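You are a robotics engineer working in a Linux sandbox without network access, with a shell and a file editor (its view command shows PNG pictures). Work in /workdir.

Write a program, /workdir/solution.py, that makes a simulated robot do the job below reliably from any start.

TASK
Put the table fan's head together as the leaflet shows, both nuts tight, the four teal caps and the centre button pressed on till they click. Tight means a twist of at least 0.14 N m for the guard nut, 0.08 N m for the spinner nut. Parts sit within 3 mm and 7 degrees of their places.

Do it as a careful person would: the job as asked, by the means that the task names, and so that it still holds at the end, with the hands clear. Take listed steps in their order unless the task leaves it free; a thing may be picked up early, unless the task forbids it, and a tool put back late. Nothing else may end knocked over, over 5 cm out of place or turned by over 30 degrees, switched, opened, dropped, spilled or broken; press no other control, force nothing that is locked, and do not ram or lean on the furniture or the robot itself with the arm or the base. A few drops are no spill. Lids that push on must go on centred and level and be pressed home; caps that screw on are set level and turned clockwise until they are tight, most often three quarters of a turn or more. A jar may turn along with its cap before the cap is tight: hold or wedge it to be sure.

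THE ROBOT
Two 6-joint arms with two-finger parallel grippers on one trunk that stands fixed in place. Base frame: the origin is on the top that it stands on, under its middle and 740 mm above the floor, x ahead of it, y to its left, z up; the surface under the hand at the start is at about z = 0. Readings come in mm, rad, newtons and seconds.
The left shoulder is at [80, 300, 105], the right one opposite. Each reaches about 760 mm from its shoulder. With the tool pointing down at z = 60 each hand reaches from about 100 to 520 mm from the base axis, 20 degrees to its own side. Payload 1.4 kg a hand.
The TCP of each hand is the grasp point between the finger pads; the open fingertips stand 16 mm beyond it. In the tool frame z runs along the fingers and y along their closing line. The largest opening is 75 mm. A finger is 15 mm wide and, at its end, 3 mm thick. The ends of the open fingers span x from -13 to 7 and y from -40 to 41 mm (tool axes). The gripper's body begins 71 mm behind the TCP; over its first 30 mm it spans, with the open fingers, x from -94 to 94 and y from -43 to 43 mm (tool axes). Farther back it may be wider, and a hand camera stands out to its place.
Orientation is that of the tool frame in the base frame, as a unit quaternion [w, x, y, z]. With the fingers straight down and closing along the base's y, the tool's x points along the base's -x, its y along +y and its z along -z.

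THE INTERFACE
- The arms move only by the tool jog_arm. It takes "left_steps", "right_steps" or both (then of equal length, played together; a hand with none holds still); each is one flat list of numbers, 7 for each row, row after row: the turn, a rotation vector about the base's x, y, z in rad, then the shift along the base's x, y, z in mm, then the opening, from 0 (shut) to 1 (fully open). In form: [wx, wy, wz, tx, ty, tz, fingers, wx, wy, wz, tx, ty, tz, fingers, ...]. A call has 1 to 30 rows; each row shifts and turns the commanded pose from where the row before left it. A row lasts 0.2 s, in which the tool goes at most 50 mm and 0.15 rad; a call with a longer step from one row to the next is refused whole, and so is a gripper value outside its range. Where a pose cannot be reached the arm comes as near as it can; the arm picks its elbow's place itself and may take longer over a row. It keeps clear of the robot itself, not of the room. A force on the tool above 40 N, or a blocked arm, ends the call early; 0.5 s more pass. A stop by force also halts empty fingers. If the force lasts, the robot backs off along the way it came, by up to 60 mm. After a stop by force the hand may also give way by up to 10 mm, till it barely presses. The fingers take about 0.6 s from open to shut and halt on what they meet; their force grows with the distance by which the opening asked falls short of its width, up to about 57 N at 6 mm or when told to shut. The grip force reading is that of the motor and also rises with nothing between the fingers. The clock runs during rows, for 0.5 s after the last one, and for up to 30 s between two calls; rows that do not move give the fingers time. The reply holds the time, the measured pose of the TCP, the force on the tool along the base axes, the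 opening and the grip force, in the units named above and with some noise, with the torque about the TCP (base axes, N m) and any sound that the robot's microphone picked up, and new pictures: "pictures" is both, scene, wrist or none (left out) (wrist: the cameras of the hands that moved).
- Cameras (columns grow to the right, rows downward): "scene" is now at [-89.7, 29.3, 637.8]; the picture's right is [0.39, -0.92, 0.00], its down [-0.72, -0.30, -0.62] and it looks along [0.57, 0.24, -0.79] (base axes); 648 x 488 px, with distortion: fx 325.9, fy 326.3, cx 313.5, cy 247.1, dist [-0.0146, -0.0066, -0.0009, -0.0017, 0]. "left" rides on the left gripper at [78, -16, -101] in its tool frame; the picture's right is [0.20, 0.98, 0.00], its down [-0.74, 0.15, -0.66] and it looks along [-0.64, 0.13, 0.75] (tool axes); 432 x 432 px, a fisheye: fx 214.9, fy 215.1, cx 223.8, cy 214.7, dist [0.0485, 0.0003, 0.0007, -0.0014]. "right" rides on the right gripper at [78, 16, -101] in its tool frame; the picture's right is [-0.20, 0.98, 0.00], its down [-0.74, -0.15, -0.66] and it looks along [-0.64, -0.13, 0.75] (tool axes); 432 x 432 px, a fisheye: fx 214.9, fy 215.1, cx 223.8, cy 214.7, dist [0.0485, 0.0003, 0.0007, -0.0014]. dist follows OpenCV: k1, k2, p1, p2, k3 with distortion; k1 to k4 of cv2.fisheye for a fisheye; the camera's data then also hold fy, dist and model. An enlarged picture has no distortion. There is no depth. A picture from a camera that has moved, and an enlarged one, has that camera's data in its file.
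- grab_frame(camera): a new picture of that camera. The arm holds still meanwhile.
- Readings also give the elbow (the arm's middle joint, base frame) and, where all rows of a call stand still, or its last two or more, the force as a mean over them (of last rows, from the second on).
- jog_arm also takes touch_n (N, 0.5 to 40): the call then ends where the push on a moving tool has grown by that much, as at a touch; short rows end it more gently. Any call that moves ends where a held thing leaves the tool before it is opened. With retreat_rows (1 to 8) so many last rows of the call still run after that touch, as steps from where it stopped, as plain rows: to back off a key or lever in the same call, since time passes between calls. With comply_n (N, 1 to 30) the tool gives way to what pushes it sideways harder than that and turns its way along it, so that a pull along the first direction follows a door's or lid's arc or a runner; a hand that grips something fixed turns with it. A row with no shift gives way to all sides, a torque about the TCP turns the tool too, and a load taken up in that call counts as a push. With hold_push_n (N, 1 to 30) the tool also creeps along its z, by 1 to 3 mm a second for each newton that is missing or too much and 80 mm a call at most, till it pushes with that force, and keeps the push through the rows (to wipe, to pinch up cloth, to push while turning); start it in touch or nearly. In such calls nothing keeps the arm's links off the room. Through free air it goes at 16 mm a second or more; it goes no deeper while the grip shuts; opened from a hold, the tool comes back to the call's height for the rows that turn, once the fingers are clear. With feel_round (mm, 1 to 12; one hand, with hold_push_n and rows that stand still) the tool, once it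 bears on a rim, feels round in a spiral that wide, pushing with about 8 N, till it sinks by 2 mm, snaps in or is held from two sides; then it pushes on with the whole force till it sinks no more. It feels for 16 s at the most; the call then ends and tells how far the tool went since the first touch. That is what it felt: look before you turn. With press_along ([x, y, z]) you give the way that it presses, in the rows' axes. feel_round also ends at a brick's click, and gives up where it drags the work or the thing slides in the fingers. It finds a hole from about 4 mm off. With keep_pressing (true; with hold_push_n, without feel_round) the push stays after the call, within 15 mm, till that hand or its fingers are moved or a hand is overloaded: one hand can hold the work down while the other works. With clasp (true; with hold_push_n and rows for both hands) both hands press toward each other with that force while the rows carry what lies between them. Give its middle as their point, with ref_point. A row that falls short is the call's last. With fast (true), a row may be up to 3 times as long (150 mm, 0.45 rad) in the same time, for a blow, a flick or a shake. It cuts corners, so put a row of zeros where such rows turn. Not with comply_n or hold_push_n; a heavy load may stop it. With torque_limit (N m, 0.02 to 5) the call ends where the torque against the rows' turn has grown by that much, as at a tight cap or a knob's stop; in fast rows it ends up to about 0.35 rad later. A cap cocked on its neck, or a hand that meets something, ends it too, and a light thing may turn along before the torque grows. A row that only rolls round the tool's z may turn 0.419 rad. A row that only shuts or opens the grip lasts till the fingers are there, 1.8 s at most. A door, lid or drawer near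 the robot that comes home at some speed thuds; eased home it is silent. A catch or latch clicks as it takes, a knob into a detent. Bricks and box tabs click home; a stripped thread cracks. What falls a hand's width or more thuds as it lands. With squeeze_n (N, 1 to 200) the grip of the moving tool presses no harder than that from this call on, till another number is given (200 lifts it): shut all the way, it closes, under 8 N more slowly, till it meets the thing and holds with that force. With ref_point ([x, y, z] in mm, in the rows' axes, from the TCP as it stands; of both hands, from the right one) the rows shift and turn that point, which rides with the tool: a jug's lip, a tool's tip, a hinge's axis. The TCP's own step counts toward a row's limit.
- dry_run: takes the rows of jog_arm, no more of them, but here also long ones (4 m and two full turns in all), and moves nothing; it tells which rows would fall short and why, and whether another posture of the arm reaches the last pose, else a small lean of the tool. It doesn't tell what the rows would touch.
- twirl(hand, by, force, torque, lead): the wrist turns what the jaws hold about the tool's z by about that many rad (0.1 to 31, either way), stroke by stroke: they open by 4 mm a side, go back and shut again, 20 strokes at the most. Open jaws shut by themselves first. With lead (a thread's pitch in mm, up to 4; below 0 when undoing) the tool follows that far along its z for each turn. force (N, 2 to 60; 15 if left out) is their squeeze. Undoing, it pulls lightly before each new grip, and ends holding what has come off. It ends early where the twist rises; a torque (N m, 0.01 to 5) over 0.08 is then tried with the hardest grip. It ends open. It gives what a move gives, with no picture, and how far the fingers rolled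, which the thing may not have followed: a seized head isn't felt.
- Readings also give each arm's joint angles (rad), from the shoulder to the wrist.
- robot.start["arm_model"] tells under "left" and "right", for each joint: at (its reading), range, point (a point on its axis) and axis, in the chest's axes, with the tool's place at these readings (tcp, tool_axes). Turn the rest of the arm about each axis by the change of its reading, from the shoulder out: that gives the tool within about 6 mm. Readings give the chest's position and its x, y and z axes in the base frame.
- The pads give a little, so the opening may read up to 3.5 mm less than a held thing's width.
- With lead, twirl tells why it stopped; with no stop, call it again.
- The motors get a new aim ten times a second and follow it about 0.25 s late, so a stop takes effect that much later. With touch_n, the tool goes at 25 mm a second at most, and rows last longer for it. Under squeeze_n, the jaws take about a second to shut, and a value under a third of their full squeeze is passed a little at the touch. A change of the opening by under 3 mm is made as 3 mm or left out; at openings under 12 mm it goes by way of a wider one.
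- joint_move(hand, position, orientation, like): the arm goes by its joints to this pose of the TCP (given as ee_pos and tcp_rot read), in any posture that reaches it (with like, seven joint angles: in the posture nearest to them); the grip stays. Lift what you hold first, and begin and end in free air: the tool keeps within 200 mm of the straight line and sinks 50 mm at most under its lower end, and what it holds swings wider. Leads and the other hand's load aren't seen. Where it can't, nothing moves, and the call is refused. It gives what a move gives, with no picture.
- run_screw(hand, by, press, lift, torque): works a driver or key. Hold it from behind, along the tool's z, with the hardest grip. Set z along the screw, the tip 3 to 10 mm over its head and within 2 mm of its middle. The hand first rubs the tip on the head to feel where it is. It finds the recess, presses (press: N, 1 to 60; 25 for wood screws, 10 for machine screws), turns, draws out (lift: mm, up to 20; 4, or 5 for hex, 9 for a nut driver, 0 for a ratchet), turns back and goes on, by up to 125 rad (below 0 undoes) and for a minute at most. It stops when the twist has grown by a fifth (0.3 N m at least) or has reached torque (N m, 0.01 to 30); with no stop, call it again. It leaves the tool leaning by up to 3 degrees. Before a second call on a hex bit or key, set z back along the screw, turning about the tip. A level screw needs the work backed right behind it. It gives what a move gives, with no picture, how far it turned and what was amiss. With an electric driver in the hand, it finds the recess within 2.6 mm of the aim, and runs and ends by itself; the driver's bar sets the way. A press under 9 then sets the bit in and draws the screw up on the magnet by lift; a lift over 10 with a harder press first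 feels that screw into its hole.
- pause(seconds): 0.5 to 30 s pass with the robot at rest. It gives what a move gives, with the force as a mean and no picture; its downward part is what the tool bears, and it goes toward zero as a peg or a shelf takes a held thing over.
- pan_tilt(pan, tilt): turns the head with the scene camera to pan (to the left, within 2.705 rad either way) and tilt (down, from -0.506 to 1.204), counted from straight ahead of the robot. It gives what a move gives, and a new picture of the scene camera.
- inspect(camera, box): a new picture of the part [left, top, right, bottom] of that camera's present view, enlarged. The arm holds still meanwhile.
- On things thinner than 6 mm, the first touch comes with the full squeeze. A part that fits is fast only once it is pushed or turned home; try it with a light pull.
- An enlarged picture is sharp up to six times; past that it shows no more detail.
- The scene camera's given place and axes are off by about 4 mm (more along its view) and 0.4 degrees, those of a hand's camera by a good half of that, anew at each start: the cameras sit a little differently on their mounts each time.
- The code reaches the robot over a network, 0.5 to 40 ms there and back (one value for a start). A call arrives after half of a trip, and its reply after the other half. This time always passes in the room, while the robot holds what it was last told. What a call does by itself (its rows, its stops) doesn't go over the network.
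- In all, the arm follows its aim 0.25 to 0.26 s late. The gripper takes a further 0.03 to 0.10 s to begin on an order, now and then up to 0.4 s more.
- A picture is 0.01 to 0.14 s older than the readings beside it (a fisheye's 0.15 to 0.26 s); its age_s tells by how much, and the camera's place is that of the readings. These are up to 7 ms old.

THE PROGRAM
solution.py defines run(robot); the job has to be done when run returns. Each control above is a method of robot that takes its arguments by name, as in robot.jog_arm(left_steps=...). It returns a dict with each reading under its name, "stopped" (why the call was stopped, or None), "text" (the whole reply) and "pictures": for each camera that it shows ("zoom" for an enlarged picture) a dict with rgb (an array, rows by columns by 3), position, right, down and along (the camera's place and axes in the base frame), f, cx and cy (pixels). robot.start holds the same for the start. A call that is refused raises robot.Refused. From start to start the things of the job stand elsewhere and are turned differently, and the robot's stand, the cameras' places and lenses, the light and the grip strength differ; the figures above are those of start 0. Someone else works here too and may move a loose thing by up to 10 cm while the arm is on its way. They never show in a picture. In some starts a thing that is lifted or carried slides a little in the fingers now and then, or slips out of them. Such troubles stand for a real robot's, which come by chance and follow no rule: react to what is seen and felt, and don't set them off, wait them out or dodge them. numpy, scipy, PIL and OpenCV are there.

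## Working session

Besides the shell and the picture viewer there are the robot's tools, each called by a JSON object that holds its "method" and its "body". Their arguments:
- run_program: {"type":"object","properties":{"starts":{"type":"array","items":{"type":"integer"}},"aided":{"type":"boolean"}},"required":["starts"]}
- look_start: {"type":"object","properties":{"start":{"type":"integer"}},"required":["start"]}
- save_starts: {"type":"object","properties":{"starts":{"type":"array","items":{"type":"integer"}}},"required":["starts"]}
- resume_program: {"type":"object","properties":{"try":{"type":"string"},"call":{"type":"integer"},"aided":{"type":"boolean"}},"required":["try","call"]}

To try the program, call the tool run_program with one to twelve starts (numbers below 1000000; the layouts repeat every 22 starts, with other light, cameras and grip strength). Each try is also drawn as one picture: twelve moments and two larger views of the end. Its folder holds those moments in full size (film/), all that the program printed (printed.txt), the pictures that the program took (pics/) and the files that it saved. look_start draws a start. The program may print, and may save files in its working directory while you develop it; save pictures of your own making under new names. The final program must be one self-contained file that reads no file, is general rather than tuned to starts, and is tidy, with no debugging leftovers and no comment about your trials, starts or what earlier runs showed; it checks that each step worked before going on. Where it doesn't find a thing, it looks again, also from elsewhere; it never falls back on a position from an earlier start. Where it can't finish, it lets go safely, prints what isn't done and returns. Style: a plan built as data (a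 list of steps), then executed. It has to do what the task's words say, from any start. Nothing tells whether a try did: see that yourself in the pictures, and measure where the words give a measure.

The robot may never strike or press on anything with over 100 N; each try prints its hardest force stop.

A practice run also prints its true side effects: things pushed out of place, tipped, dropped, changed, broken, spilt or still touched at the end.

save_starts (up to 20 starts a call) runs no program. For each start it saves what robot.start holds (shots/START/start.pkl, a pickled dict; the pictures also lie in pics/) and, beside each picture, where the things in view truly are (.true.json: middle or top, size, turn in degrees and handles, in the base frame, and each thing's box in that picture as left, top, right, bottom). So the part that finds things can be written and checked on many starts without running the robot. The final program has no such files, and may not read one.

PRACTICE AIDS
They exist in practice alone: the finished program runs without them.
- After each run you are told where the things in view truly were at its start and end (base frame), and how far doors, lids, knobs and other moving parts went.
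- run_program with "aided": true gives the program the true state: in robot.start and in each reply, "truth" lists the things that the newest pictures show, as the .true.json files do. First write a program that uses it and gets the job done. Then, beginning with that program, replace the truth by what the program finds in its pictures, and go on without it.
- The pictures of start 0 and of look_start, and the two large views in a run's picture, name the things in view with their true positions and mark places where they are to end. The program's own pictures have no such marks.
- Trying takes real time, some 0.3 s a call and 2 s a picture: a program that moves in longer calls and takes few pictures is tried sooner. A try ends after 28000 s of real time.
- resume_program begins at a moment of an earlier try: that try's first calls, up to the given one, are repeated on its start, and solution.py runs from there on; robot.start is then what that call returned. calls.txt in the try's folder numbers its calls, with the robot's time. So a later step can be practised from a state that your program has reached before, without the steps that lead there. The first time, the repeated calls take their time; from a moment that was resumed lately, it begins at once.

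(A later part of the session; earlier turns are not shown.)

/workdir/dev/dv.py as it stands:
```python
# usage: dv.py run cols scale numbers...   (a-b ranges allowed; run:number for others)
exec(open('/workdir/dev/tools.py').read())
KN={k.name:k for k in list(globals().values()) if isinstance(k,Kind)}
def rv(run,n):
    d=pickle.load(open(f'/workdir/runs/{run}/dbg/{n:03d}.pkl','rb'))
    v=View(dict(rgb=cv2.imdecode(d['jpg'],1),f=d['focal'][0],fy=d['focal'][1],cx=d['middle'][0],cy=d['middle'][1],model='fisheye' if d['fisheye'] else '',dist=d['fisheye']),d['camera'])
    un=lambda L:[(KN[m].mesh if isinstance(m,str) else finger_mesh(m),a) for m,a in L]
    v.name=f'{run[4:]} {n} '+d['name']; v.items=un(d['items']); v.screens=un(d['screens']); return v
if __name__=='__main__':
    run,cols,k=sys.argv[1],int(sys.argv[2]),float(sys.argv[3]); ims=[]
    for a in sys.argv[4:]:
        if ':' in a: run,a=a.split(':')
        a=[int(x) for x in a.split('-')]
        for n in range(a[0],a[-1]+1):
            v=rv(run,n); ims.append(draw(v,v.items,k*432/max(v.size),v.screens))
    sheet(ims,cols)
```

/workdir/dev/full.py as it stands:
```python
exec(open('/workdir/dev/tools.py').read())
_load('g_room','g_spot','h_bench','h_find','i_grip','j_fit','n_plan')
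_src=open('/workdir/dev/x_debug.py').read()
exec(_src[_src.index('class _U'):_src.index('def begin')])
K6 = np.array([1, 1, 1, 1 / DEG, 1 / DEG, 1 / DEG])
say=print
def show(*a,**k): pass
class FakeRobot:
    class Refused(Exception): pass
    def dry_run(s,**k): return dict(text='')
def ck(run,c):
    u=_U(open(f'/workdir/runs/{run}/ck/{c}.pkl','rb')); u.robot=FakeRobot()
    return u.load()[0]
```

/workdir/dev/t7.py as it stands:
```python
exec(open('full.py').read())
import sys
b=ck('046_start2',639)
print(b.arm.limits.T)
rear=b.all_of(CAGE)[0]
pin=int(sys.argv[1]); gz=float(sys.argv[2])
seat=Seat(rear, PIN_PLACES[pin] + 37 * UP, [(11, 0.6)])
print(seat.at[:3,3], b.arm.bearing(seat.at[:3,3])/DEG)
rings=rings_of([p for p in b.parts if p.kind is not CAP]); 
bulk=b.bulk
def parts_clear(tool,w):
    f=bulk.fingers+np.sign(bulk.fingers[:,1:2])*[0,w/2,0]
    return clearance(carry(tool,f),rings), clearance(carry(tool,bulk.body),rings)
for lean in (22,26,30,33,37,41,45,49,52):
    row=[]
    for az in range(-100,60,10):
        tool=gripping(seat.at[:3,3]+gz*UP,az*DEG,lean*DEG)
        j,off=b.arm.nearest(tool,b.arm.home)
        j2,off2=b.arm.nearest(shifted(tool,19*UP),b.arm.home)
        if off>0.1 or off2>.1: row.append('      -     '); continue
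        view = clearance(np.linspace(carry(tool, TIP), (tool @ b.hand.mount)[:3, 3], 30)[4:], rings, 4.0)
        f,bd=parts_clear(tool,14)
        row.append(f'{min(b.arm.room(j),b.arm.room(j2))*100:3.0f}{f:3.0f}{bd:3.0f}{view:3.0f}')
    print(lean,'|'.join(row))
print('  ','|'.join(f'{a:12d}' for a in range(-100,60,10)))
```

```bash
cd /workdir/runs; for s in 2 16 36 23 29 26 39 13; do echo "=== $s"; awk '/== press cap 1/{f=1} /== press cap 2/{f=0} f' 047_start$s/log.txt | grep -E 'way|bring|push|!!|>>|over' | cut -c1-190 | head -24; done
```

```text
=== 2
[239] way cap merit 8.0 [-20.65 49.00] elbow 2.74 z 9.4
[242] bring [2.73 48.39] [0.55 0.81 0.83 0.84 1.98 0.35]
[254]  over [2.94 0.71 11.01] yaw 16.3 t1103 tip [594.20 32.33 127.97] az3.0 lean48.7 w14.0 g23.9 F [-0.63 0.70 1.60] M [-0.01 -0.01 0.01]
[256]  over [-0.65 -1.86 10.91] yaw 15.9 t1123 tip [592.02 28.68 127.73] az3.5 lean48.0 w14.0 g24.4 F [-3.60 2.20 0.30] M [-0.03 0.00 0.00]
[258]  over [-0.02 -1.79 10.88] yaw 16.5 t1142 tip [593.21 29.31 127.81] az3.9 lean48.1 w14.0 g23.7 F [-4.10 1.20 1.50] M [0.00 -0.02 0.03]
[260]  over [0.02 -2.36 10.88] yaw 16.6 t1161 tip [593.22 30.13 128.01] az4.1 lean48.4 w14.0 g24.2 F [-1.20 0.30 0.20] M [0.00 -0.01 -0.04]
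[266]  over [0.03 -0.88 10.98] yaw 16.6 t1182 tip [593.72 33.34 127.86] az4.3 lean48.8 w14.0 g23.8 F [-0.84 0.41 1.62] M [0.02 -0.05 0.02]
[268]  over [1.13 0.29 10.80] yaw 17.0 t1202 tip [594.55 33.45 128.21] az4.3 lean48.3 w14.0 g24.2 F [-0.90 2.10 0.10] M [-0.03 -0.01 -0.01]
[270]  over [0.37 -1.38 10.80] yaw 16.4 t1221 tip [594.20 31.63 127.86] az4.6 lean48.6 w14.0 g24.0 F [-0.10 0.40 2.40] M [0.04 -0.02 0.04]
[272]  over [0.90 -1.33 10.63] yaw 17.1 t1241 tip [594.64 31.47 128.12] az4.8 lean48.6 w14.0 g24.2 F [-1.30 1.60 1.20] M [-0.01 0.01 0.02]
[272] !! press cap 1 on: the cap does not go on
[272] bring [3.38 49.76] [0.54 0.79 0.88 0.79 1.99 0.34]
[280]  over [2.04 -0.78 10.95] yaw 14.6 t1271 tip [595.76 33.77 127.86] az3.0 lean49.5 w14.0 g24.3 F [1.06 -0.59 2.52] M [0.00 -0.02 0.01]
[282]  over [0.76 1.24 10.74] yaw 14.6 t1291 tip [593.79 33.58 127.83] az2.8 lean49.1 w14.0 g23.2 F [-2.20 0.10 1.40] M [-0.04 0.00 0.00]
[284]  over [0.17 -1.98 10.95] yaw 14.2 t1310 tip [594.33 31.35 127.66] az2.9 lean49.4 w14.0 g24.5 F [-1.30 1.90 1.60] M [-0.02 0.01 0.02]
[286]  over [1.72 0.80 10.97] yaw 15.5 t1329 tip [594.11 32.40 127.96] az2.6 lean49.4 w14.0 g24.5 F [-1.30 0.70 1.80] M [0.02 0.00 0.00]
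[298]  over [1.25 -1.49 10.87] yaw 15.5 t1377 tip [594.32 31.77 128.21] az2.5 lean50.4 w14.0 g24.7 F [0.71 -0.91 3.06] M [0.01 0.03 0.00]
[300]  over [0.69 1.40 10.89] yaw 16.2 t1397 tip [592.80 32.14 127.81] az2.3 lean49.9 w14.0 g24.3 F [-2.20 1.10 1.20] M [0.01 -0.02 0.02]
[302]  over [-0.28 -1.64 11.00] yaw 16.1 t1415 tip [592.75 29.52 127.62] az2.4 lean50.0 w14.0 g24.1 F [-3.90 1.90 1.50] M [-0.02 -0.02 0.00]
[304]  over [0.87 -1.66 10.83] yaw 15.7 t1434 tip [593.71 30.35 127.74] az2.3 lean50.0 w14.0 g24.4 F [-0.90 0.20 1.50] M [0.01 0.03 -0.02]
[304] !! press cap 1 on: the cap does not go on
[304] bring [-46.57 51.10] [-0.01 0.74 1.38 0.38 0.94 -0.66]
[306] !! press cap 1 on: no room on the board for the cap
[306] !! press cap 1 on: no room on the board for the cap
=== 16
[181] way cap merit 12.1 [-18.83 49.00] elbow 2.74 z 9.4
[184] bring [11.01 48.51] [0.58 0.81 0.82 0.86 2.09 0.61]
[196]  over [-0.27 0.03 6.90] yaw 22.9 t912 tip [581.68 39.82 123.41] az11.3 lean48.3 w14.1 g20.9 F [-2.30 2.20 -0.70] M [0.00 -0.04 -0.04]
[196]  push 7.0 t920 tip [580.87 39.95 115.78] az11.2 lean48.3 w14.1 g20.8 F [0.83 -0.56 7.47] M [0.04 -0.06 0.05]
[196]  push 9.0 t921 tip [580.87 40.04 114.76] az11.1 lean48.3 w14.1 g20.7 F [0.75 -0.61 8.92] M [0.08 0.00 0.03]
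[196]  push 11.0 t923 tip [580.90 40.30 113.69] az11.1 lean48.5 w14.1 g20.5 F [-0.65 0.26 10.68] M [0.11 -0.05 0.05]
[196]  push 13.0 t925 tip [580.22 41.03 112.65] az11.1 lean48.6 w14.1 g20.2 F [0.29 -0.33 13.23] M [0.11 -0.09 0.08]
[196]    >> ['stops so far: 1', 'stopped in row 6 (left hand): the arm was blocked (hand on something outside); the commanded pose is now the m']
[196]    >> ['stops so far: 1']
[196]    >> ['stops so far: 1']
[196]    >> ['stops so far: 1']
[196] !! press cap 1 on: the cap does not click
[196]    >> ['stops so far: 1']
[196]    >> ['stops so far: 1']
[196]    >> ['stops so far: 1']
[196] bring [11.04 48.63] [0.58 0.81 0.82 0.86 2.10 0.60]
[196]    >> ['stops so far: 1']
[196]    >> ['stops so far: 1']
[198]    >> ['stops so far: 1']
[198]    >> ['stops so far: 1']
[198]    >> ['stops so far: 1']
[200]    >> ['stops so far: 1']
[200]    >> ['stops so far: 1']
[200]    >> ['stops so far: 1']
=== 36
[187] way cap merit 12.0 [-12.72 49.00] elbow 2.79 z 9.4
[190] bring [4.01 48.34] [0.55 0.78 0.88 0.81 1.99 0.48]
[196]  over [-0.53 -0.55 1.44] yaw 16.6 t934 tip [587.25 43.69 118.76] az4.3 lean47.5 w14.0 g25.6 F [-1.32 1.24 -0.30] M [-0.01 0.03 -0.01]
[196]  push 7.0 t938 tip [587.41 43.10 116.73] az4.3 lean47.5 w14.0 g24.9 F [0.26 -0.12 6.99] M [0.04 -0.06 -0.04]
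[196]  push 9.0 t940 tip [587.54 42.97 115.80] az4.4 lean47.9 w13.8 g25.3 F [-0.29 -0.21 9.25] M [0.13 -0.05 0.01]
[196]  push 11.0 t942 tip [587.15 43.91 114.94] az4.4 lean47.8 w13.8 g25.3 F [0.36 -0.34 11.83] M [0.12 -0.03 -0.01]
[196]    >> ['stops so far: 1', 'stopped in row 6 (left hand): the arm was blocked (hand on something outside); the commanded pose is now the m']
[196]    >> ['stops so far: 1']
[196]    >> ['stops so far: 1']
[196]    >> ['stops so far: 1']
[196] !! press cap 1 on: the cap does not click
[196]    >> ['stops so far: 1']
[196]    >> ['stops so far: 1']
[196] bring [11.51 48.53] [0.57 0.86 0.72 0.94 2.09 0.61]
[196]    >> ['stops so far: 1']
[196]    >> ['stops so far: 1']
[196]    >> ['stops so far: 1']
[198]    >> ['stops so far: 1']
[198]    >> ['stops so far: 1']
[198]    >> ['stops so far: 1']
[198]    >> ['stops so far: 1']
[198]    >> ['stops so far: 1']
[200]    >> ['stops so far: 1']
[200]    >> ['stops so far: 1']
=== 23
[180] way cap merit 14.4 [-29.98 49.00] elbow 2.53 z 9.4
[183] bring [10.37 48.15] [0.61 0.76 0.90 0.79 2.13 0.60]
[193]  over [0.67 0.08 1.66] yaw 38.7 t898 tip [568.40 40.12 118.06] az10.4 lean47.6 w13.7 g21.3 F [1.56 -1.24 0.69] M [0.03 -0.03 0.01]
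[193]  push 7.0 t901 tip [567.96 39.81 115.02] az10.4 lean47.1 w13.7 g21.5 F [-0.29 -0.05 6.04] M [0.05 -0.09 0.05]
[193]  push 9.0 t903 tip [568.03 39.05 113.63] az10.4 lean47.3 w13.7 g22.3 F [-0.35 -0.13 8.51] M [0.06 -0.10 0.04]
[193]  push 11.0 t905 tip [568.00 39.52 111.76] az10.5 lean47.6 w13.7 g21.2 F [0.26 -0.88 10.88] M [0.11 -0.08 0.12]
[193]  push 13.0 t907 tip [567.95 39.31 110.76] az10.2 lean47.7 w13.7 g21.7 F [0.79 -0.92 13.63] M [0.16 0.02 0.07]
[193]  push 15.0 t908 tip [567.87 39.76 109.95] az10.3 lean47.5 w13.7 g21.1 F [0.12 -0.87 14.76] M [0.15 -0.05 0.11]
[193]    >> ['stops so far: 1', 'stopped in row 6 (left hand): the arm was blocked (hand on something outside); the commanded pose is now the m']
[193]    >> ['stops so far: 1']
[193]    >> ['stops so far: 1']
[193]    >> ['stops so far: 1']
[193] !! press cap 1 on: the cap does not click
[193]    >> ['stops so far: 1']
[193]    >> ['stops so far: 1']
[193] bring [10.41 48.36] [0.61 0.75 0.91 0.79 2.13 0.60]
[193]    >> ['stops so far: 1']
[193]    >> ['stops so far: 1']
[195]    >> ['stops so far: 1']
[195]    >> ['stops so far: 1']
[195]    >> ['stops so far: 1']
[195]    >> ['stops so far: 1']
[195]    >> ['stops so far: 1']
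[197]    >> ['stops so far: 1']
=== 29
[179] way cap merit 13.3 [-8.32 49.00] elbow 2.76 z 9.4
[182] bring [9.90 48.43] [0.60 0.75 0.91 0.78 2.10 0.55]
[190]  over [0.35 0.46 4.28] yaw 11.8 t905 tip [569.85 35.49 122.90] az10.0 lean47.8 w13.8 g25.4 F [0.40 -1.10 0.00] M [0.02 0.00 -0.01]
[190]  push 7.0 t910 tip [568.74 35.01 117.04] az9.8 lean47.9 w13.8 g25.5 F [-0.15 -0.38 6.45] M [-0.01 -0.05 -0.03]
[190]  push 9.0 t912 tip [569.15 34.25 115.67] az9.8 lean48.2 w13.8 g24.9 F [0.64 -0.87 9.13] M [0.05 -0.06 -0.02]
[190]  push 11.0 t914 tip [568.59 34.79 114.05] az9.8 lean48.0 w13.8 g25.2 F [-0.01 -0.26 10.94] M [0.03 -0.06 0.05]
[190]  push 13.0 t916 tip [568.21 34.97 113.05] az9.8 lean48.1 w13.8 g25.2 F [0.05 -0.74 12.72] M [0.06 -0.10 0.02]
[190]    >> ['stops so far: 1', 'stopped in row 6 (left hand): the arm was blocked (hand on something outside); the commanded pose is now the m']
[190]    >> ['stops so far: 1']
[190]    >> ['stops so far: 1']
[190]    >> ['stops so far: 1']
[190] !! press cap 1 on: the cap does not click
[190]    >> ['stops so far: 1']
[190]    >> ['stops so far: 1']
[190] bring [9.91 48.55] [0.60 0.75 0.91 0.77 2.11 0.55]
[190]    >> ['stops so far: 1']
[190]    >> ['stops so far: 1']
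[192]    >> ['stops so far: 1']
[192]    >> ['stops so far: 1']
[192]    >> ['stops so far: 1']
[192]    >> ['stops so far: 1']
[192]    >> ['stops so far: 1']
[194]    >> ['stops so far: 1']
[194]    >> ['stops so far: 1']
=== 26
[178] way cap merit 15.0 [-11.16 49.00] elbow 2.57 z 9.4
[181] bring [15.26 48.81] [0.66 0.78 0.83 0.84 2.28 0.68]
[191]  over [-0.81 0.57 1.57] yaw 26.7 t955 tip [553.41 17.75 120.23] az14.6 lean48.8 w14.1 g21.7 F [-0.52 0.95 0.27] M [-0.02 -0.05 0.03]
[191]  push 7.0 t959 tip [552.85 16.26 116.95] az14.3 lean48.7 w14.1 g22.4 F [1.15 -0.68 7.21] M [0.00 -0.02 0.00]
[191]  push 9.0 t961 tip [552.81 16.25 115.35] az14.2 lean48.8 w14.1 g21.8 F [0.93 -0.51 9.42] M [0.01 -0.07 -0.02]
[191]  push 11.0 t962 tip [552.36 16.26 113.86] az14.1 lean48.9 w14.1 g21.8 F [0.51 -0.21 11.30] M [0.03 -0.03 -0.01]
[191]  push 13.0 t964 tip [551.92 15.20 112.28] az14.1 lean48.6 w14.1 g22.2 F [0.19 0.27 12.99] M [0.01 -0.03 -0.02]
[191]    >> ['heard: snap']
[191]  push 15.0 t966 tip [552.07 15.02 108.28] az14.0 lean48.2 w14.1 g21.7 F [0.95 -0.26 14.84] M [0.09 -0.10 -0.01]
=== 39
[166] way cap merit 13.3 [-21.52 49.00] elbow 2.47 z 9.4
[169] bring [9.52 48.85] [0.60 0.78 0.87 0.80 2.13 0.54]
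[179]  over [-0.55 -0.15 6.20] yaw 35.9 t942 tip [571.31 29.26 125.25] az9.4 lean48.5 w13.8 g24.4 F [0.60 -0.40 0.00] M [0.04 -0.01 0.01]
[179]  push 7.0 t950 tip [569.76 28.65 117.36] az9.2 lean48.1 w13.8 g24.3 F [1.04 -0.25 7.03] M [0.01 -0.04 0.00]
[179]  push 9.0 t951 tip [569.90 28.45 116.09] az9.4 lean48.3 w13.8 g25.0 F [1.04 -0.53 9.08] M [0.04 -0.07 0.00]
[179]  push 11.0 t953 tip [570.01 28.10 114.22] az9.4 lean47.9 w13.8 g24.1 F [-0.10 -0.06 11.40] M [0.01 -0.08 0.02]
[179]  push 13.0 t955 tip [570.42 28.58 113.12] az9.1 lean47.9 w13.8 g24.4 F [-0.44 0.40 12.45] M [0.03 -0.08 0.05]
[179]    >> ['heard: snap']
[179]  push 15.0 t957 tip [570.51 29.07 111.15] az9.1 lean48.2 w13.8 g23.6 F [0.69 -0.60 15.31] M [0.16 0.02 0.07]
=== 13
[207] way cap merit 14.2 [-13.81 49.00] elbow 2.70 z 9.4
[210] bring [9.91 48.61] [0.62 0.78 0.86 0.81 2.17 0.59]
[216]  over [-0.31 0.23 3.23] yaw 22.0 t997 tip [567.71 35.07 122.28] az10.4 lean48.3 w14.0 g21.8 F [1.74 -1.02 0.33] M [0.00 -0.05 -0.03]
[216]  push 7.0 t1002 tip [567.46 34.74 116.93] az10.0 lean47.6 w14.0 g22.3 F [1.01 -0.88 8.43] M [-0.01 -0.07 0.00]
[216]  push 9.0 t1004 tip [566.54 34.45 115.24] az9.8 lean47.5 w14.0 g21.7 F [-0.07 0.56 9.37] M [0.01 -0.06 -0.05]
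[216]  push 11.0 t1006 tip [566.53 35.55 113.76] az9.9 lean47.9 w14.0 g21.6 F [0.26 -0.16 12.46] M [0.03 -0.12 -0.01]
[216]    >> ['heard: snap']
[216]  push 13.0 t1008 tip [566.51 34.42 111.75] az9.9 lean47.6 w14.0 g22.0 F [-0.04 0.79 14.13] M [0.04 -0.12 0.00]
```

```bash
cd /workdir/dev; python t7.py 3 9.4
```

```text
[[-2.58 -1.54  0.3  -1.54  0.03 -2.06]
 [ 3.02  2.06  3.05  1.54  3.11  2.06]]
[584.87  24.18 110.  ] -27.73087236972961
22       -     |      -     |      -     |      -     |      -     |      -     |      -     |      -     |      -     |      -     |      -     |      -     |      -     |      -     |      -     |      -     
26       -     |      -     |      -     |      -     |      -     |      -     |      -     |      -     |      -     |      -     |      -     |      -     |      -     |      -     |      -     |      -     
30       -     |      -     |      -     |      -     |      -     |      -     |      -     |      -     |      -     |      -     |      -     |      -     |      -     |      -     |      -     |      -     
33       -     |      -     |      -     |      -     |      -     |      -     |      -     |      -     |      -     |      -     |      -     |      -     |      -     |      -     |      -     |      -     
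37       -     |      -     |      -     |      -     |      -     |      -     |      -     |      -     |      -     |      -     |      -     |      -     |      -     |      -     |      -     |      -     
41       -     |      -     |      -     |      -     |      -     |      -     |      -     |-16  3  8 -6|-25  2 12 -4|      -     |      -     |      -     |      -     |      -     |      -     |      -     
45       -     |      -     |      -     |      -     |      -     |  7  3 -1-11| 21  3 -1-10| 25  1  1 -8| 24  1  4 -7| 15  0 13 -4|-10 -0 20 -1|      -     |      -     |      -     |      -     |      -     
49       -     |      -     |      -     |      -     | 14  1 -8-14| 34  2-10-14| 43  2 -8-13| 47  0 -6-12| 46  0 -2 -9| 39  0  7 -6| 25 -1 12 -2| -8 -1 18  3|      -     |      -     |      -     |      -     
52       -     |      -     |      -     | -2 -0-12-16| 32 -0-14-17| 48  1-14-17| 57  0-14-16| 60 -0-12-14| 59 -0 -6-11| 53 -0  4 -8| 40 -1  7 -3| 17 -1 15  2|      -     |      -     |      -     |      -     
           -100|         -90|         -80|         -70|         -60|         -50|         -40|         -30|         -20|         -10|           0|          10|          20|          30|          40|          50
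```

```bash
cd /workdir/runs; sed -n '/== press cap 1/,/does not go on/p' 047_start2/log.txt | cut -c1-170 | head -70; cd ../dev; python dv.py 047_start2 4 0.7 243-254; grep -n -A32 'def press_top' old046/j_fit.py
```

```text
[239] == press cap 1 on call 734 t1035 wall1501 cpu95
[239] way cap merit 8.0 [-20.65 49.00] elbow 2.74 z 9.4
[240]  lying cap 0.93 152 [333.49 197.27 12.34] [4.50 -1.45 0.47 0.12 -0.45 -2.47]
[241]  lying cap 0.95 188 [334.71 197.60 12.47] [1.22 0.33 0.13 0.07 -0.42 -1.36]
[241]  down t1049 tip [334.69 198.14 22.05] az-20.5 lean49.0 w25.6 g0.1 F [-0.80 -0.10 0.80] M [0.01 -0.01 0.02]
[241]  shut t1051 tip [334.91 197.98 21.13] az-20.7 lean48.9 w14.0 g23.8 F [-0.10 0.02 0.61] M [-0.03 -0.02 -0.01]
[242]  held 0.80 [0.49 0.58 -0.03 -0.34 -0.36 0.30] 14.0
[242] bring [2.73 48.39] [0.55 0.81 0.83 0.84 1.98 0.35]
[243]  held 0.85 [-0.29 0.10 0.07 0.11 0.10 0.15] 14.0
[244]  host 0.63 [1.55 1.53 -0.67 -0.12 0.21 0.57]
[244]  miss [-1.26 -4.11 16.18 -0.29 -0.60 0.00]
[245]  held 0.70 [0.16 0.09 -0.02 0.09 -0.03 0.16] 14.0
[246]  host 0.53 [1.42 1.21 -0.61 0.06 0.47 0.12]
[246]  miss [-0.33 1.62 0.79 0.07 -0.04 -0.00]
[247]  held 0.76 [-0.15 -0.07 0.02 -0.07 0.01 0.21] 14.0
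[248]  host 0.51 [0.98 0.44 -0.34 0.09 0.39 1.88]
[248]  miss [-1.37 -1.68 1.83 -0.19 0.05 0.00]
[249]  held 0.83 [-0.09 -0.04 0.02 -0.03 0.00 0.08] 14.0
[250]  host 0.53 [1.84 1.34 -0.65 -0.04 0.26 1.74]
[250]  miss [-2.14 -2.12 4.35 0.30 0.64 -0.00]
[251]  held 0.95 [0.11 0.06 -0.02 0.01 -0.01 -0.64] 14.0
[252]  host 0.48 [1.50 0.89 -0.51 0.09 0.36 1.00]
[252]  miss [1.21 -0.27 6.81 -0.17 -0.06 0.00]
[253]  held 0.74 [-0.03 0.04 0.00 0.00 0.09 0.13] 14.0
[254]  host 0.58 [0.50 0.90 -0.69 0.34 0.49 -0.01]
[254]  over [2.94 0.71 11.01] yaw 16.3 t1103 tip [594.20 32.33 127.97] az3.0 lean48.7 w14.0 g23.9 F [-0.63 0.70 1.60] M [-0.01 -0.01 0.01]
[254]   feel [2.79 0.57 11.09] aside [2.20 0.00] drift [0.00 0.00] yaw 0.1 [0.40 0.70 1.60]
[254]   feel [1.80 0.29 11.64] aside [-2.17 1.03] drift [-0.84 -0.17] yaw 0.3 [2.10 -0.80 1.40]
[254]   feel [1.08 0.34 10.89] aside [1.65 -2.01] drift [-1.38 -0.26] yaw 0.4 [-1.70 1.40 0.80]
[254]   feel [2.19 2.75 11.82] aside [-0.68 2.72] drift [-1.70 -0.36] yaw 0.8 [4.00 -2.10 3.40]
[254]   feel [-1.23 -0.01 11.17] aside [-0.58 -2.94] drift [-2.36 -1.19] yaw 0.6 [-0.50 0.20 0.90]
[254]   feel [-0.24 2.42 10.94] aside [1.90 2.57] drift [-1.99 -1.18] yaw 0.6 [-1.50 1.50 1.70]
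[254]   feel [-1.82 -0.14 11.18] aside [-3.00 -1.61] drift [-1.92 -1.91] yaw 0.7 [1.20 0.60 1.80]
[254]   feel [0.38 1.07 11.20] aside [3.60 0.18] drift [-1.37 -1.87] yaw 0.6 [-0.30 0.60 1.10]
[254]   feel [-1.23 -0.78 11.24] aside [-3.51 1.45] drift [-1.48 -2.19] yaw 0.5 [0.40 -0.10 2.00]
[254]   feel [0.67 -2.69 10.75] aside [2.69 -2.96] drift [-1.11 -1.96] yaw 0.5 [-3.60 2.20 0.30]
[255]  held 0.78 [-0.03 -0.07 0.01 -0.12 0.19 0.18] 14.0
[256]  host 0.60 [0.42 -1.06 -0.66 0.33 0.64 0.96]
[256]  over [-0.65 -1.86 10.91] yaw 15.9 t1123 tip [592.02 28.68 127.73] az3.5 lean48.0 w14.0 g24.4 F [-3.60 2.20 0.30] M [-0.03 0.00 0.00]
[256]   feel [1.37 0.10 11.53] aside [2.20 0.00] drift [0.00 0.00] yaw 0.4 [0.40 -0.50 2.00]
[256]   feel [0.46 -1.18 11.16] aside [-2.17 1.03] drift [-0.41 -0.03] yaw 0.3 [-0.30 0.80 1.60]
[256]   feel [-0.02 -0.48 11.33] aside [1.65 -2.01] drift [-0.55 0.33] yaw 0.3 [-1.10 0.20 0.80]
[256]   feel [0.38 1.07 11.44] aside [-0.68 2.72] drift [-0.54 0.47] yaw 0.3 [1.20 -1.90 2.50]
[256]   feel [-1.36 -0.65 11.18] aside [-0.58 -2.94] drift [-0.66 0.15] yaw 0.4 [-0.60 0.70 2.50]
[256]   feel [0.37 1.25 11.33] aside [1.90 2.57] drift [-0.25 0.34] yaw 0.5 [-1.00 0.30 1.50]
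[256]   feel [-0.79 -0.66 11.52] aside [-3.00 -1.61] drift [-0.36 -0.03] yaw 0.5 [0.00 -0.70 1.70]
[256]   feel [1.14 1.19 11.22] aside [3.60 0.18] drift [-0.13 0.17] yaw 0.5 [-0.90 1.20 0.60]
[256]   feel [-0.10 -0.55 11.42] aside [-3.51 1.45] drift [-0.47 -0.19] yaw 0.3 [1.00 0.30 1.40]
[256]   feel [0.84 -1.35 10.98] aside [2.69 -2.96] drift [-0.44 -0.03] yaw 0.4 [-4.10 1.20 1.50]
[257]  held 0.79 [0.05 0.01 -0.00 -0.05 0.18 0.19] 14.0
[258]  host 0.58 [1.15 -0.58 -0.73 0.30 0.51 0.47]
[258]  over [-0.02 -1.79 10.88] yaw 16.5 t1142 tip [593.21 29.31 127.81] az3.9 lean48.1 w14.0 g23.7 F [-4.10 1.20 1.50] M [0.00 -0.02 0.03]
[258]   feel [1.15 -0.59 11.22] aside [2.20 0.00] drift [0.00 0.00] yaw 0.2 [0.40 -0.40 2.80]
[258]   feel [0.27 -1.92 11.28] aside [-2.17 1.03] drift [-0.34 0.18] yaw 0.1 [-0.70 0.90 1.30]
[258]   feel [0.71 -0.65 11.31] aside [1.65 -2.01] drift [-0.43 0.75] yaw 0.3 [-1.20 -0.30 0.70]
[258]   feel [1.01 0.67 11.02] aside [-0.68 2.72] drift [-0.64 0.95] yaw 0.3 [0.50 -0.90 1.20]
[258]   feel [-0.65 -1.73 11.05] aside [-0.58 -2.94] drift [-0.94 0.75] yaw 0.2 [-1.40 1.50 -0.10]
[258]   feel [0.60 1.29 11.27] aside [1.90 2.57] drift [-0.75 1.27] yaw 0.4 [0.50 -0.40 2.00]
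[258]   feel [-0.87 -1.22 11.33] aside [-3.00 -1.61] drift [-0.93 0.88] yaw 0.3 [0.70 -0.40 0.70]
[258]   feel [0.56 1.34 11.10] aside [3.60 0.18] drift [-0.67 1.24] yaw 0.3 [-1.30 -0.50 1.30]
[258]   feel [-0.91 0.38 11.21] aside [-3.51 1.45] drift [-0.84 0.84] yaw 0.3 [1.30 -0.40 1.50]
[258]   feel [0.28 -1.02 11.07] aside [2.69 -2.96] drift [-0.56 0.73] yaw 0.3 [-1.20 0.30 0.20]
[259]  held 0.80 [0.00 0.01 0.01 -0.07 0.18 0.39] 14.0
[260]  host 0.61 [0.54 0.24 -0.42 0.33 0.57 0.73]
[260]  over [0.02 -2.36 10.88] yaw 16.6 t1161 tip [593.22 30.13 128.01] az4.1 lean48.4 w14.0 g24.2 F [-1.20 0.30 0.20] M [0.00 -0.01 -0.04]
[261]  held 0.93 [-0.05 -0.01 0.00 0.01 0.03 0.24] 14.0
[262]  host 0.52 [1.21 1.17 -0.64 0.17 0.77 -0.01]
[262]  miss [-1.27 -0.52 7.56 0.02 0.03 -0.00]
[263]  held 0.83 [-0.19 0.01 0.03 0.01 0.05 -0.31] 14.0
[264]  host 0.49 [0.88 0.93 -1.40 0.18 0.35 0.07]
259:    def press_top(self, part, seat, most):
260-        hand, top = self.hand, carry(part.at, part.kind.height * UP)
261-        points, rings = self.bulk.points(0), rings_of(self.others(part))
262-        tools = [gripping(top, self.arm.bearing(top) + swing * DEG, lean) for swing in range(-60, 61, 15) for lean in LEANS[4:]]
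263-        ways = best_first((self.merit(tool, 12, points, rings), tool) for tool in tools)
264-        if not ways:
265-            raise Trouble(f"no way to press the {part.kind.name}")
266-        hand.opening = 0.0
267-        self.travel(shifted(ways[0][1], 12 * UP))
268-        fit, _ = self.sight(part, 4, HELD)
269-        if fit.quality < 0.8 * LOOKS[part.kind].trusted:
270-            raise Trouble(f"the {part.kind.name} does not show on its seat")
271-        tool = shifted(ways[0][1], fit.at[:3, 3] - part.place)
272-        hand.settle(shifted(tool, 4 * UP), 1.0, 2.0)
273-        hand.follow([tool, tool], 4.0, [0, 3.0], after=2)
274-        clicked = self.push_home(most)
275-        self.rise(22)
276-        there = self.seen_on(part, seat)
277-        if not clicked and (there is None or there[2, 3] > seat.rest / 3):
278-            raise Trouble(f"the {part.kind.name} does not click")
279-        seat.receive(part)
280-
281-    def recover(self):
282-        """Brings things into a known state after a step has gone wrong."""
283-        hand, part = self.hand, self.held
284-        hand.rest()
285-        self.hand.ease()
286-        if part is not None and not self.has_hold():
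287-            part.at, self.held = pose(np.r_[(hand.at @ self.in_hand)[:2, 3], BOARD]), None
288-            hand.set_fingers(GRIPS[part.kind].opening)
289-            self.rise(30)
290-            self.search(part)
291-        elif part is None:
```

View /workdir/pics/m.png

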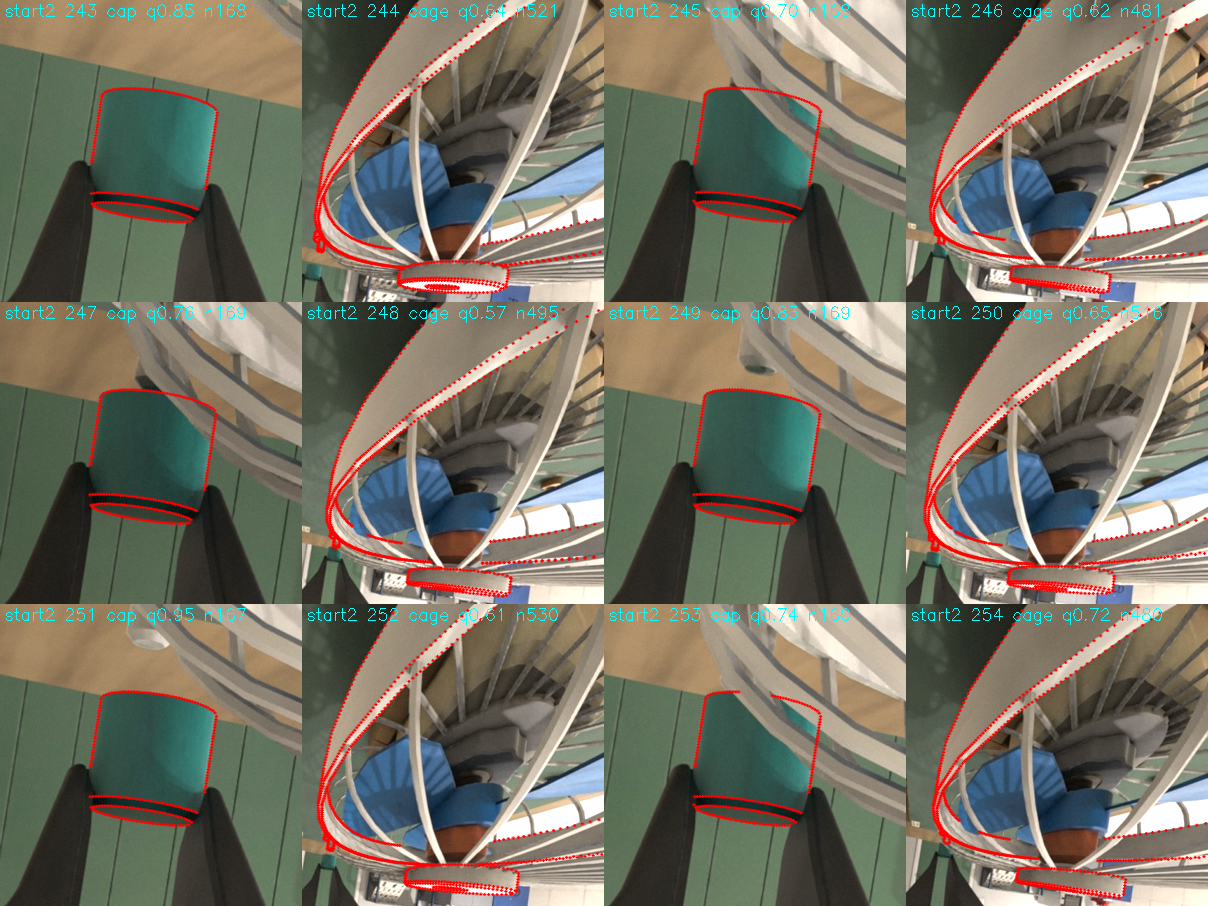

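```bash
cd /workdir/dev; cat c_view.py; cat dv.py; cat tools.py | head -60
```

```text
# ---------------------------------------------------------------- pictures

class View:
    """A picture with its lens and the camera's pose."""

    def __init__(self, picture, camera):
        self.rgb, self.camera = np.asarray(picture["rgb"]), camera
        self.focal = np.array([picture["f"], picture.get("fy", picture["f"])], float)
        self.middle = np.array([picture["cx"], picture["cy"]], float)
        self.fisheye = list(picture["dist"]) if picture.get("model") == "fisheye" else None
        self.size = np.array(self.rgb.shape[1::-1])
        self._slopes, self.edge_maps = None, {}

    @property
    def eye(self):
        return self.camera[:3, 3]

    def pixels(self, points):
        local = (np.asarray(points, float) - self.eye) @ self.camera[:3, :3]
        flat, depth = local[..., :2], local[..., 2:]
        if self.fisheye is None:
            return self.middle + self.focal * flat / np.maximum(depth, 1e-3)
        off = np.maximum(np.linalg.norm(flat, axis=-1, keepdims=True), 1e-9)
        return self.middle + self.focal * flat / off * self._bent(np.minimum(np.arctan2(off, depth), 1.6))

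    def _bent(self, angle):
        return angle * (1 + sum(k * angle ** (2 * i + 2) for i, k in enumerate(self.fisheye)))

    def rays(self, pixels):
        flat = (np.asarray(pixels, float) - self.middle) / self.focal
        off = np.maximum(np.linalg.norm(flat, axis=-1, keepdims=True), 1e-9)
        table = np.linspace(0, 1.6, 400)
        angle = np.arctan(off) if self.fisheye is None else np.interp(off, self._bent(table), table)
        return np.concatenate([flat / off * np.sin(angle), np.cos(angle)], -1) @ self.camera[:3, :3].T

    def on_level(self, pixels, z):
        ray = self.rays(pixels)
        return self.eye + ray * (z - self.eye[2]) / np.minimum(ray[..., 2:], -1e-3)

    def shows(self, pixels, border=3):
        inside = ((pixels >= border) & (pixels <= self.size - 1 - border)).all(-1)
        if self.fisheye is not None:
            inside &= np.linalg.norm(pixels - self.middle, axis=-1) < 1.08 * self.focal[0]
        return inside

    def scale(self, point):
        """Pixels per mm at the point."""
        ray = point - self.eye
        a = np.cross(ray, self.camera[:3, 1])
        b = np.cross(ray, a)
        u = self.pixels([point, point + a / np.linalg.norm(a), point + b / np.linalg.norm(b)])
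        return math.sqrt(abs(np.linalg.det(u[1:] - u[0])))

    @property
    def slopes(self):
        """Slopes of the colours along the columns and the rows, and a gain that lifts those in dark places."""
        if self._slopes is None:
            level = cv2.GaussianBlur(self.rgb.astype(np.float32), (0, 0), 0.9)
            light = cv2.GaussianBlur(level.mean(2), (0, 0), 2.0) + 6
            gain = 25 / (light * np.percentile(light, 60))
            self._slopes = [cv2.Sobel(level, cv2.CV_32F, *order, ksize=3) / 8 for order in ((1, 0), (0, 1))] + [gain]
        return self._slopes


def sample(image, pixels):
    pixels = np.asarray(pixels, np.float32)
    return cv2.remap(image, pixels[..., 0], pixels[..., 1], cv2.INTER_LINEAR)


class Contour:
    """The visible edges of a posed mesh in a view, as samples with their normals in the picture."""

    def __init__(self, view, mesh, at, screens=(), pitch=5.0):
        eye = carry(inverse(at), view.eye)
        middle = mesh.points.mean(0)
        spacing = pitch / view.scale(carry(at, middle)) / np.linalg.norm(middle - eye)
        ends, share, out = mesh.contour(eye, spacing)
        a, b = mesh.points[ends[:, 0]], mesh.points[ends[:, 1]]
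        local = a + (b - a) * share[:, None]
        world = carry(at, local)
        pixels = view.pixels(world)
        keep = view.shows(pixels)
        keep[keep] = ~mesh.hides(eye, local[keep])
        for other, there in screens:
            back = inverse(there)
            keep[keep] = ~other.hides(carry(back, view.eye), carry(back, world[keep]), -1.0)
        along = view.pixels(carry(at, local + (b - a) * 0.01)) - pixels
        along /= np.maximum(np.linalg.norm(along, axis=1, keepdims=True), 1e-12)
        normals = along @ [[0, 1], [-1, 0]]
        outward = np.sign(((view.pixels(carry(at, local + out * 0.01)) - pixels) * normals).sum(1))
        self.ends, self.share, self.local, self.pixels = ends[keep], share[keep], local[keep], pixels[keep]
        self.normals = (normals * np.where(outward < 0, -1, 1)[:, None])[keep]
        self.outline, self.tone = (out.any(1) & mesh.tone.any())[keep], mesh.tone

    def __len__(self):
        return len(self.pixels)


def edge_strength(across, along):
    """How clear an edge is, 0 to 1, from the squared slopes across and along it."""
    power = np.maximum(across - 2.5 * along, 0)
    return power / (power + 0.06)


def nearest_edges(view, contour, reach):
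    """For each sample the offset along its normal to the likeliest edge, and how clear that is."""
    offsets = np.arange(-reach - 0.5, reach + 0.6, 0.5)
    n = contour.normals[:, None]
    spots = contour.pixels[:, None] + n * offsets[:, None]
    gx, gy, gain = (sample(slope, spots) for slope in view.slopes)
    change = gx * n[..., :1] + gy * n[..., 1:]
    across = (change ** 2).sum(-1)
    along = ((gy * n[..., :1] - gx * n[..., 1:]) ** 2).sum(-1)
    peak = (across[:, 1:-1] >= across[:, :-2]) & (across[:, 1:-1] > across[:, 2:])
    fitting = np.where(contour.outline[:, None] & (change @ contour.tone > 0), 0.3, 1.0)
    clear = (edge_strength(across * gain, along * gain) * fitting)[:, 1:-1] * peak
    best = np.argmax(clear * np.exp(-(offsets[1:-1] / reach) ** 2), 1)
    row = np.arange(len(best))
    before, top, after = (np.sqrt(across[row, best + k]) for k in range(3))
    fine = np.clip(0.5 * (before - after) / np.minimum(before - 2 * top + after, -1e-9), -0.5, 0.5)
    return offsets[best + 1] + 0.5 * fine, clear[row, best]


def best_shift(view, contour, reach):
    """The shift of the contour in the picture, within reach, that lays it on the most edges, and its score."""
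    step = max(1, int(round(reach / 14)))
    span, margin = int(reach // step), 14 * step + 8
    key = (step, tuple(contour.tone))
    if key not in view.edge_maps:
        gx, gy, gain = view.slopes
        xx, xy, yy = ((a * b).sum(-1) * gain for a, b in ((gx, gx), (gx, gy), (gy, gy)))
        tx, ty = gx @ contour.tone, gy @ contour.tone
        maps = {}
        for kind in range(12):
            c, s = math.cos(kind * math.pi / 12), math.sin(kind * math.pi / 12)
            across = c * c * xx + 2 * c * s * xy + s * s * yy
            clear = edge_strength(across, xx + yy - across)
            rising = c * tx + s * ty > 0
            for name, share in (((kind, False), 1.0), ((kind, True), 1 - 0.7 * rising), ((kind + 12, True), 0.3 + 0.7 * rising)):
                wide = cv2.dilate((clear * share).astype(np.float32), np.ones((step | 1, step | 1), np.uint8))
                maps[name] = np.pad(cv2.GaussianBlur(wide, (0, 0), 0.6 * step), margin)
            maps[kind + 12, False] = maps[kind, False]
        view.edge_maps[key] = maps
    kinds = np.rint(np.arctan2(contour.normals[:, 1], contour.normals[:, 0]) * 12 / math.pi).astype(int) % 24
    corners = np.rint(contour.pixels).astype(int) + margin - span * step
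    wide = 2 * span * step + 1
    score = np.zeros((2 * span + 1,) * 2, np.float32)
    for kind, outline, (x, y) in zip(kinds, contour.outline, corners):
        score += view.edge_maps[key][kind, bool(outline)][y:y + wide:step, x:x + wide:step]
    y, x = np.unravel_index(np.argmax(score), score.shape)
    return np.array([x - span, y - span]) * step, score[y, x] / (len(contour) + 10)


class Fit:
    """A pose found in pictures: its information matrix and the share of the contour that lies on edges."""

    def __init__(self, at, information, quality, count):
        self.at, self.information, self.quality, self.count = at, information, quality, count


def refine(views, mesh, at, prior, sigma, screens=(), reaches=(6, 4, 2.5, 2)):
    """Lays the mesh on the edges of the views; sigma says how far the pose may lie from the prior one."""
    stiff = np.diag(1 / np.asarray(sigma, float) ** 2)
    information, quality, count = np.zeros((6, 6)), 0.0, 0
    for reach in reaches:
        found = []
        for view in views:
            contour = Contour(view, mesh, at, screens)
            if len(contour) > 3:
                offset, clear = nearest_edges(view, contour, reach)
                found.append((view, contour, (contour.pixels * contour.normals).sum(1) + offset, clear))
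        if not found:
            break
        clear = np.concatenate([f[3] for f in found])

        def misses(t):
            return np.concatenate([(v.pixels(carry(t, c.local)) * c.normals).sum(1) - aim for v, c, aim, _ in found])

        miss = misses(at)
        tiny = np.diag([1e-2] * 3 + [1e-4] * 3)
        slope = np.stack([(misses(nudged(at, d)) - miss) / d.max() for d in tiny], 1)
        for width in (1.0, 0.7, 0.5, 0.4):
            weight = clear / (1 + (miss / (width * reach)) ** 2) ** 2
            information = slope.T @ (slope * weight[:, None]) / 4
            step = np.linalg.solve(information + stiff, stiff @ gap(prior, at) - slope.T @ (weight * miss) / 4)
            at = nudged(at, step)
            miss = misses(at)
        quality, count = float(np.mean((clear > 0.25) & (np.abs(miss) < 1.2))), len(miss)
    return Fit(at, information, quality, count)


def slide(view, mesh, at, reach, screens, level):
    """The pose moved across the view, by up to reach pixels, onto the most edges, and its score."""
    contour = Contour(view, mesh, at, screens, 7.0)
    if len(contour) < 8:
        return at, 0.0
    shift, score = best_shift(view, contour, reach)
    point = carry(at, contour.local.mean(0))
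    pixel = view.pixels(point) + shift
    if level:
        return shifted(at, view.on_level(pixel, point[2]) - point), score
    ray = (point - view.eye) / np.linalg.norm(point - view.eye)
    swing = turn(np.cross(ray, view.rays(pixel)))
    return pose(view.eye - swing @ view.eye, swing) @ at, score


def locate(view, mesh, guesses, reach, sigma, screens=(), level=False, keep=3):
    """Finds the mesh within reach (mm) of one of the guessed poses; with level, it slides at the guess's height."""
    span = int(np.clip(reach * view.scale(carry(guesses[0], mesh.points.mean(0))), 3, 110))
    starts = []
    for guess in guesses:
        at, score = slide(view, mesh, guess, span, screens, level)
        if span > 24:
            at, score = slide(view, mesh, at, 22, screens, level)
        starts.append((score, at, guess))
    starts.sort(key=lambda start: -start[0])
    fits = [refine([view], mesh, at, guess, sigma, screens, (8, 6, 4, 3, 2)) for _, at, guess in starts[:keep]]
    return max(fits, key=lambda fit: fit.quality)



def by_wires(view, kind, fit, sigma, screens, wires=28, steps=48):
    """The fit of a guard, turned to where its wires show as light lines."""
    pitch = 2 * math.pi / wires
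    circle = np.array([heading(angle) for angle in np.arange(wires * steps) * pitch / steps])
    pixels = view.pixels(carry(fit.at, [radius * circle + height * UP for radius, height in kind.wire]))
    white = sample(cv2.GaussianBlur(view.rgb.min(2).astype(np.float32), (0, 0), 0.8), pixels)
    ridge = white - np.maximum(np.roll(white, steps // 4, 1), np.roll(white, -steps // 4, 1))
    score = (np.clip(ridge, -40, 40) * view.shows(pixels)).reshape(-1, steps).mean(0)
    score = sum(np.roll(score, k) * (4 - abs(k)) / 16 for k in range(-3, 4))
    if score.max() - np.median(score) < 4.5:
        return fit
    starts = [fit.at @ upright((0, 0, 0), (np.argmax(score) / steps - 0.5 + k) * pitch) for k in (0, -1, 1)]
    fits = [refine([view], kind.mesh, at, at, (*sigma[:5], 0.002), screens, (6, 4, 3, 2)) for at in starts]
    return max(fits, key=lambda found: found.quality + 0.02 * (found is fits[0]))
# usage: dv.py run cols scale numbers...   (a-b ranges allowed; run:number for others)
exec(open('/workdir/dev/tools.py').read())
KN={k.name:k for k in list(globals().values()) if isinstance(k,Kind)}
def rv(run,n):
    d=pickle.load(open(f'/workdir/runs/{run}/dbg/{n:03d}.pkl','rb'))
    v=View(dict(rgb=cv2.imdecode(d['jpg'],1),f=d['focal'][0],fy=d['focal'][1],cx=d['middle'][0],cy=d['middle'][1],model='fisheye' if d['fisheye'] else '',dist=d['fisheye']),d['camera'])
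    un=lambda L:[(KN[m].mesh if isinstance(m,str) else finger_mesh(m),a) for m,a in L]
    v.name=f'{run[4:]} {n} '+d['name']; v.items=un(d['items']); v.screens=un(d['screens']); return v
if __name__=='__main__':
    run,cols,k=sys.argv[1],int(sys.argv[2]),float(sys.argv[3]); ims=[]
    for a in sys.argv[4:]:
        if ':' in a: run,a=a.split(':')
        a=[int(x) for x in a.split('-')]
        for n in range(a[0],a[-1]+1):
            v=rv(run,n); ims.append(draw(v,v.items,k*432/max(v.size),v.screens))
    sheet(ims,cols)
import sys,json,glob,pickle,os
def _load(*names):
    for n in names: exec(compile(open(f'/workdir/dev/{n}.py').read(),n+'.py','exec'),globals())
_load('a_geom','b_mesh','c_view','d_parts','e_arm','f_hand')
np.set_printoptions(precision=2,suppress=True,linewidth=170)
def load_view(path):
    c=json.load(open(path[:-4]+'.json')); c['rgb']=cv2.imread(path)[...,::-1].copy()
    R=Rotation.from_matrix(np.array([c['right'],c['down'],c['along']]).T).as_matrix()
    v=View(c,pose(c['position'],R)); v.name=os.path.basename(path)[:-4]; return v
def draw(view,items,k=2,screens=(),gain=1.3):
    im=cv2.resize(np.clip(view.rgb[...,::-1]*gain,0,255).astype(np.uint8),None,fx=k,fy=k,interpolation=cv2.INTER_CUBIC)
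    for (mesh,at),col in zip(items,[(0,0,255),(0,255,255),(255,0,255),(255,255,0)]*9):
        c=Contour(view,mesh,at,screens,4.0)
        for u in (c.pixels+0.5)*k-0.5: cv2.circle(im,tuple(np.rint(u*16).astype(int)),14,col,-1,cv2.LINE_AA,4)
    cv2.putText(im,getattr(view,'name',''),(4,16),0,0.55,(255,255,0),1)
    return im
def sheet(ims,cols,path='/workdir/pics/m.png'):
    h=max(i.shape[0] for i in ims); w=max(i.shape[1] for i in ims)
    W=np.zeros((h*((len(ims)+cols-1)//cols),w*cols,3),np.uint8)
    for i,im in enumerate(ims): W[(i//cols)*h:(i//cols)*h+im.shape[0],(i%cols)*w:(i%cols)*w+im.shape[1]]=im
    cv2.imwrite(path,W)
def dimfit(views,ats,build,P,free,reaches=(8,6,4,3,2,2),sig=None):
    """joint fit of per-view poses and shape parameters"""
    P=dict(P); ats=list(ats); P0=dict(P); nf=len(free)
    for reach in reaches:
        mesh=build(P); F=[]
        for v,at in zip(views,ats):
            c=Contour(v,mesh,at,(),3.0); off,cl=nearest_edges(v,c,reach); F.append((c,(c.pixels*c.normals).sum(1)+off,cl))
        def miss(mesh,ats):
            out=[]
            for v,at,(c,aim,cl) in zip(views,ats,F):
                a,b=mesh.points[c.ends[:,0]],mesh.points[c.ends[:,1]]
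                out.append((v.pixels(carry(at,a+(b-a)*c.share[:,None]))*c.normals).sum(1)-aim)
            return np.concatenate(out)
        cl=np.concatenate([f[2] for f in F]); m=miss(mesh,ats); J=[]
        for k in free:
            Q=dict(P);Q[k]+=1e-2; J.append((miss(build(Q),ats)-m)/1e-2)
        for i in range(len(ats)):
            for d in np.diag([1e-2]*3+[1e-4]*3):
                A=list(ats);A[i]=nudged(A[i],d); J.append((miss(mesh,A)-m)/d.max())
        J=np.stack(J,1); x=np.zeros(J.shape[1]); S=np.r_[np.full(nf,1.0),np.tile(sig if sig is not None else [.01]*3+[100]*3,len(ats))]
        for wd in (1,.7,.5,.4):
            r=m+J@x; w=cl/(1+(r/(wd*reach))**2)**2; H=J.T@(J*w[:,None])+np.diag(S); x-=np.linalg.solve(H,J.T@(w*r)+S*x)
        for k,d in zip(free,x): P[k]+=d
        ats=[nudged(a,x[nf+6*i:nf+6*i+6]) for i,a in enumerate(ats)]
    r=m+J@x; sd=np.sqrt(np.diag(np.linalg.inv(H)))
    print('q',np.mean((cl>.25)&(abs(r)<1.2)).round(2),{k:f'{P[k]:.2f}±{s:.2f}' for k,s in zip(free,sd)})
    return P,ats
def as_view(c):
    R=Rotation.from_matrix(np.array([c['right'],c['down'],c['along']]).T).as_matrix()
    return View(c,pose(c['position'],R))
def dbg_view(path):
    d=pickle.load(open(path,'rb'))
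    v=View(dict(rgb=d['rgb'],f=d['focal'][0],fy=d['focal'][1],cx=d['middle'][0],cy=d['middle'][1],model='fisheye' if d['fisheye'] else '',dist=d['fisheye']),d['camera'])
    v.name=os.path.basename(path)[:-4]+' '+d['name']; v.d=d; return v
```

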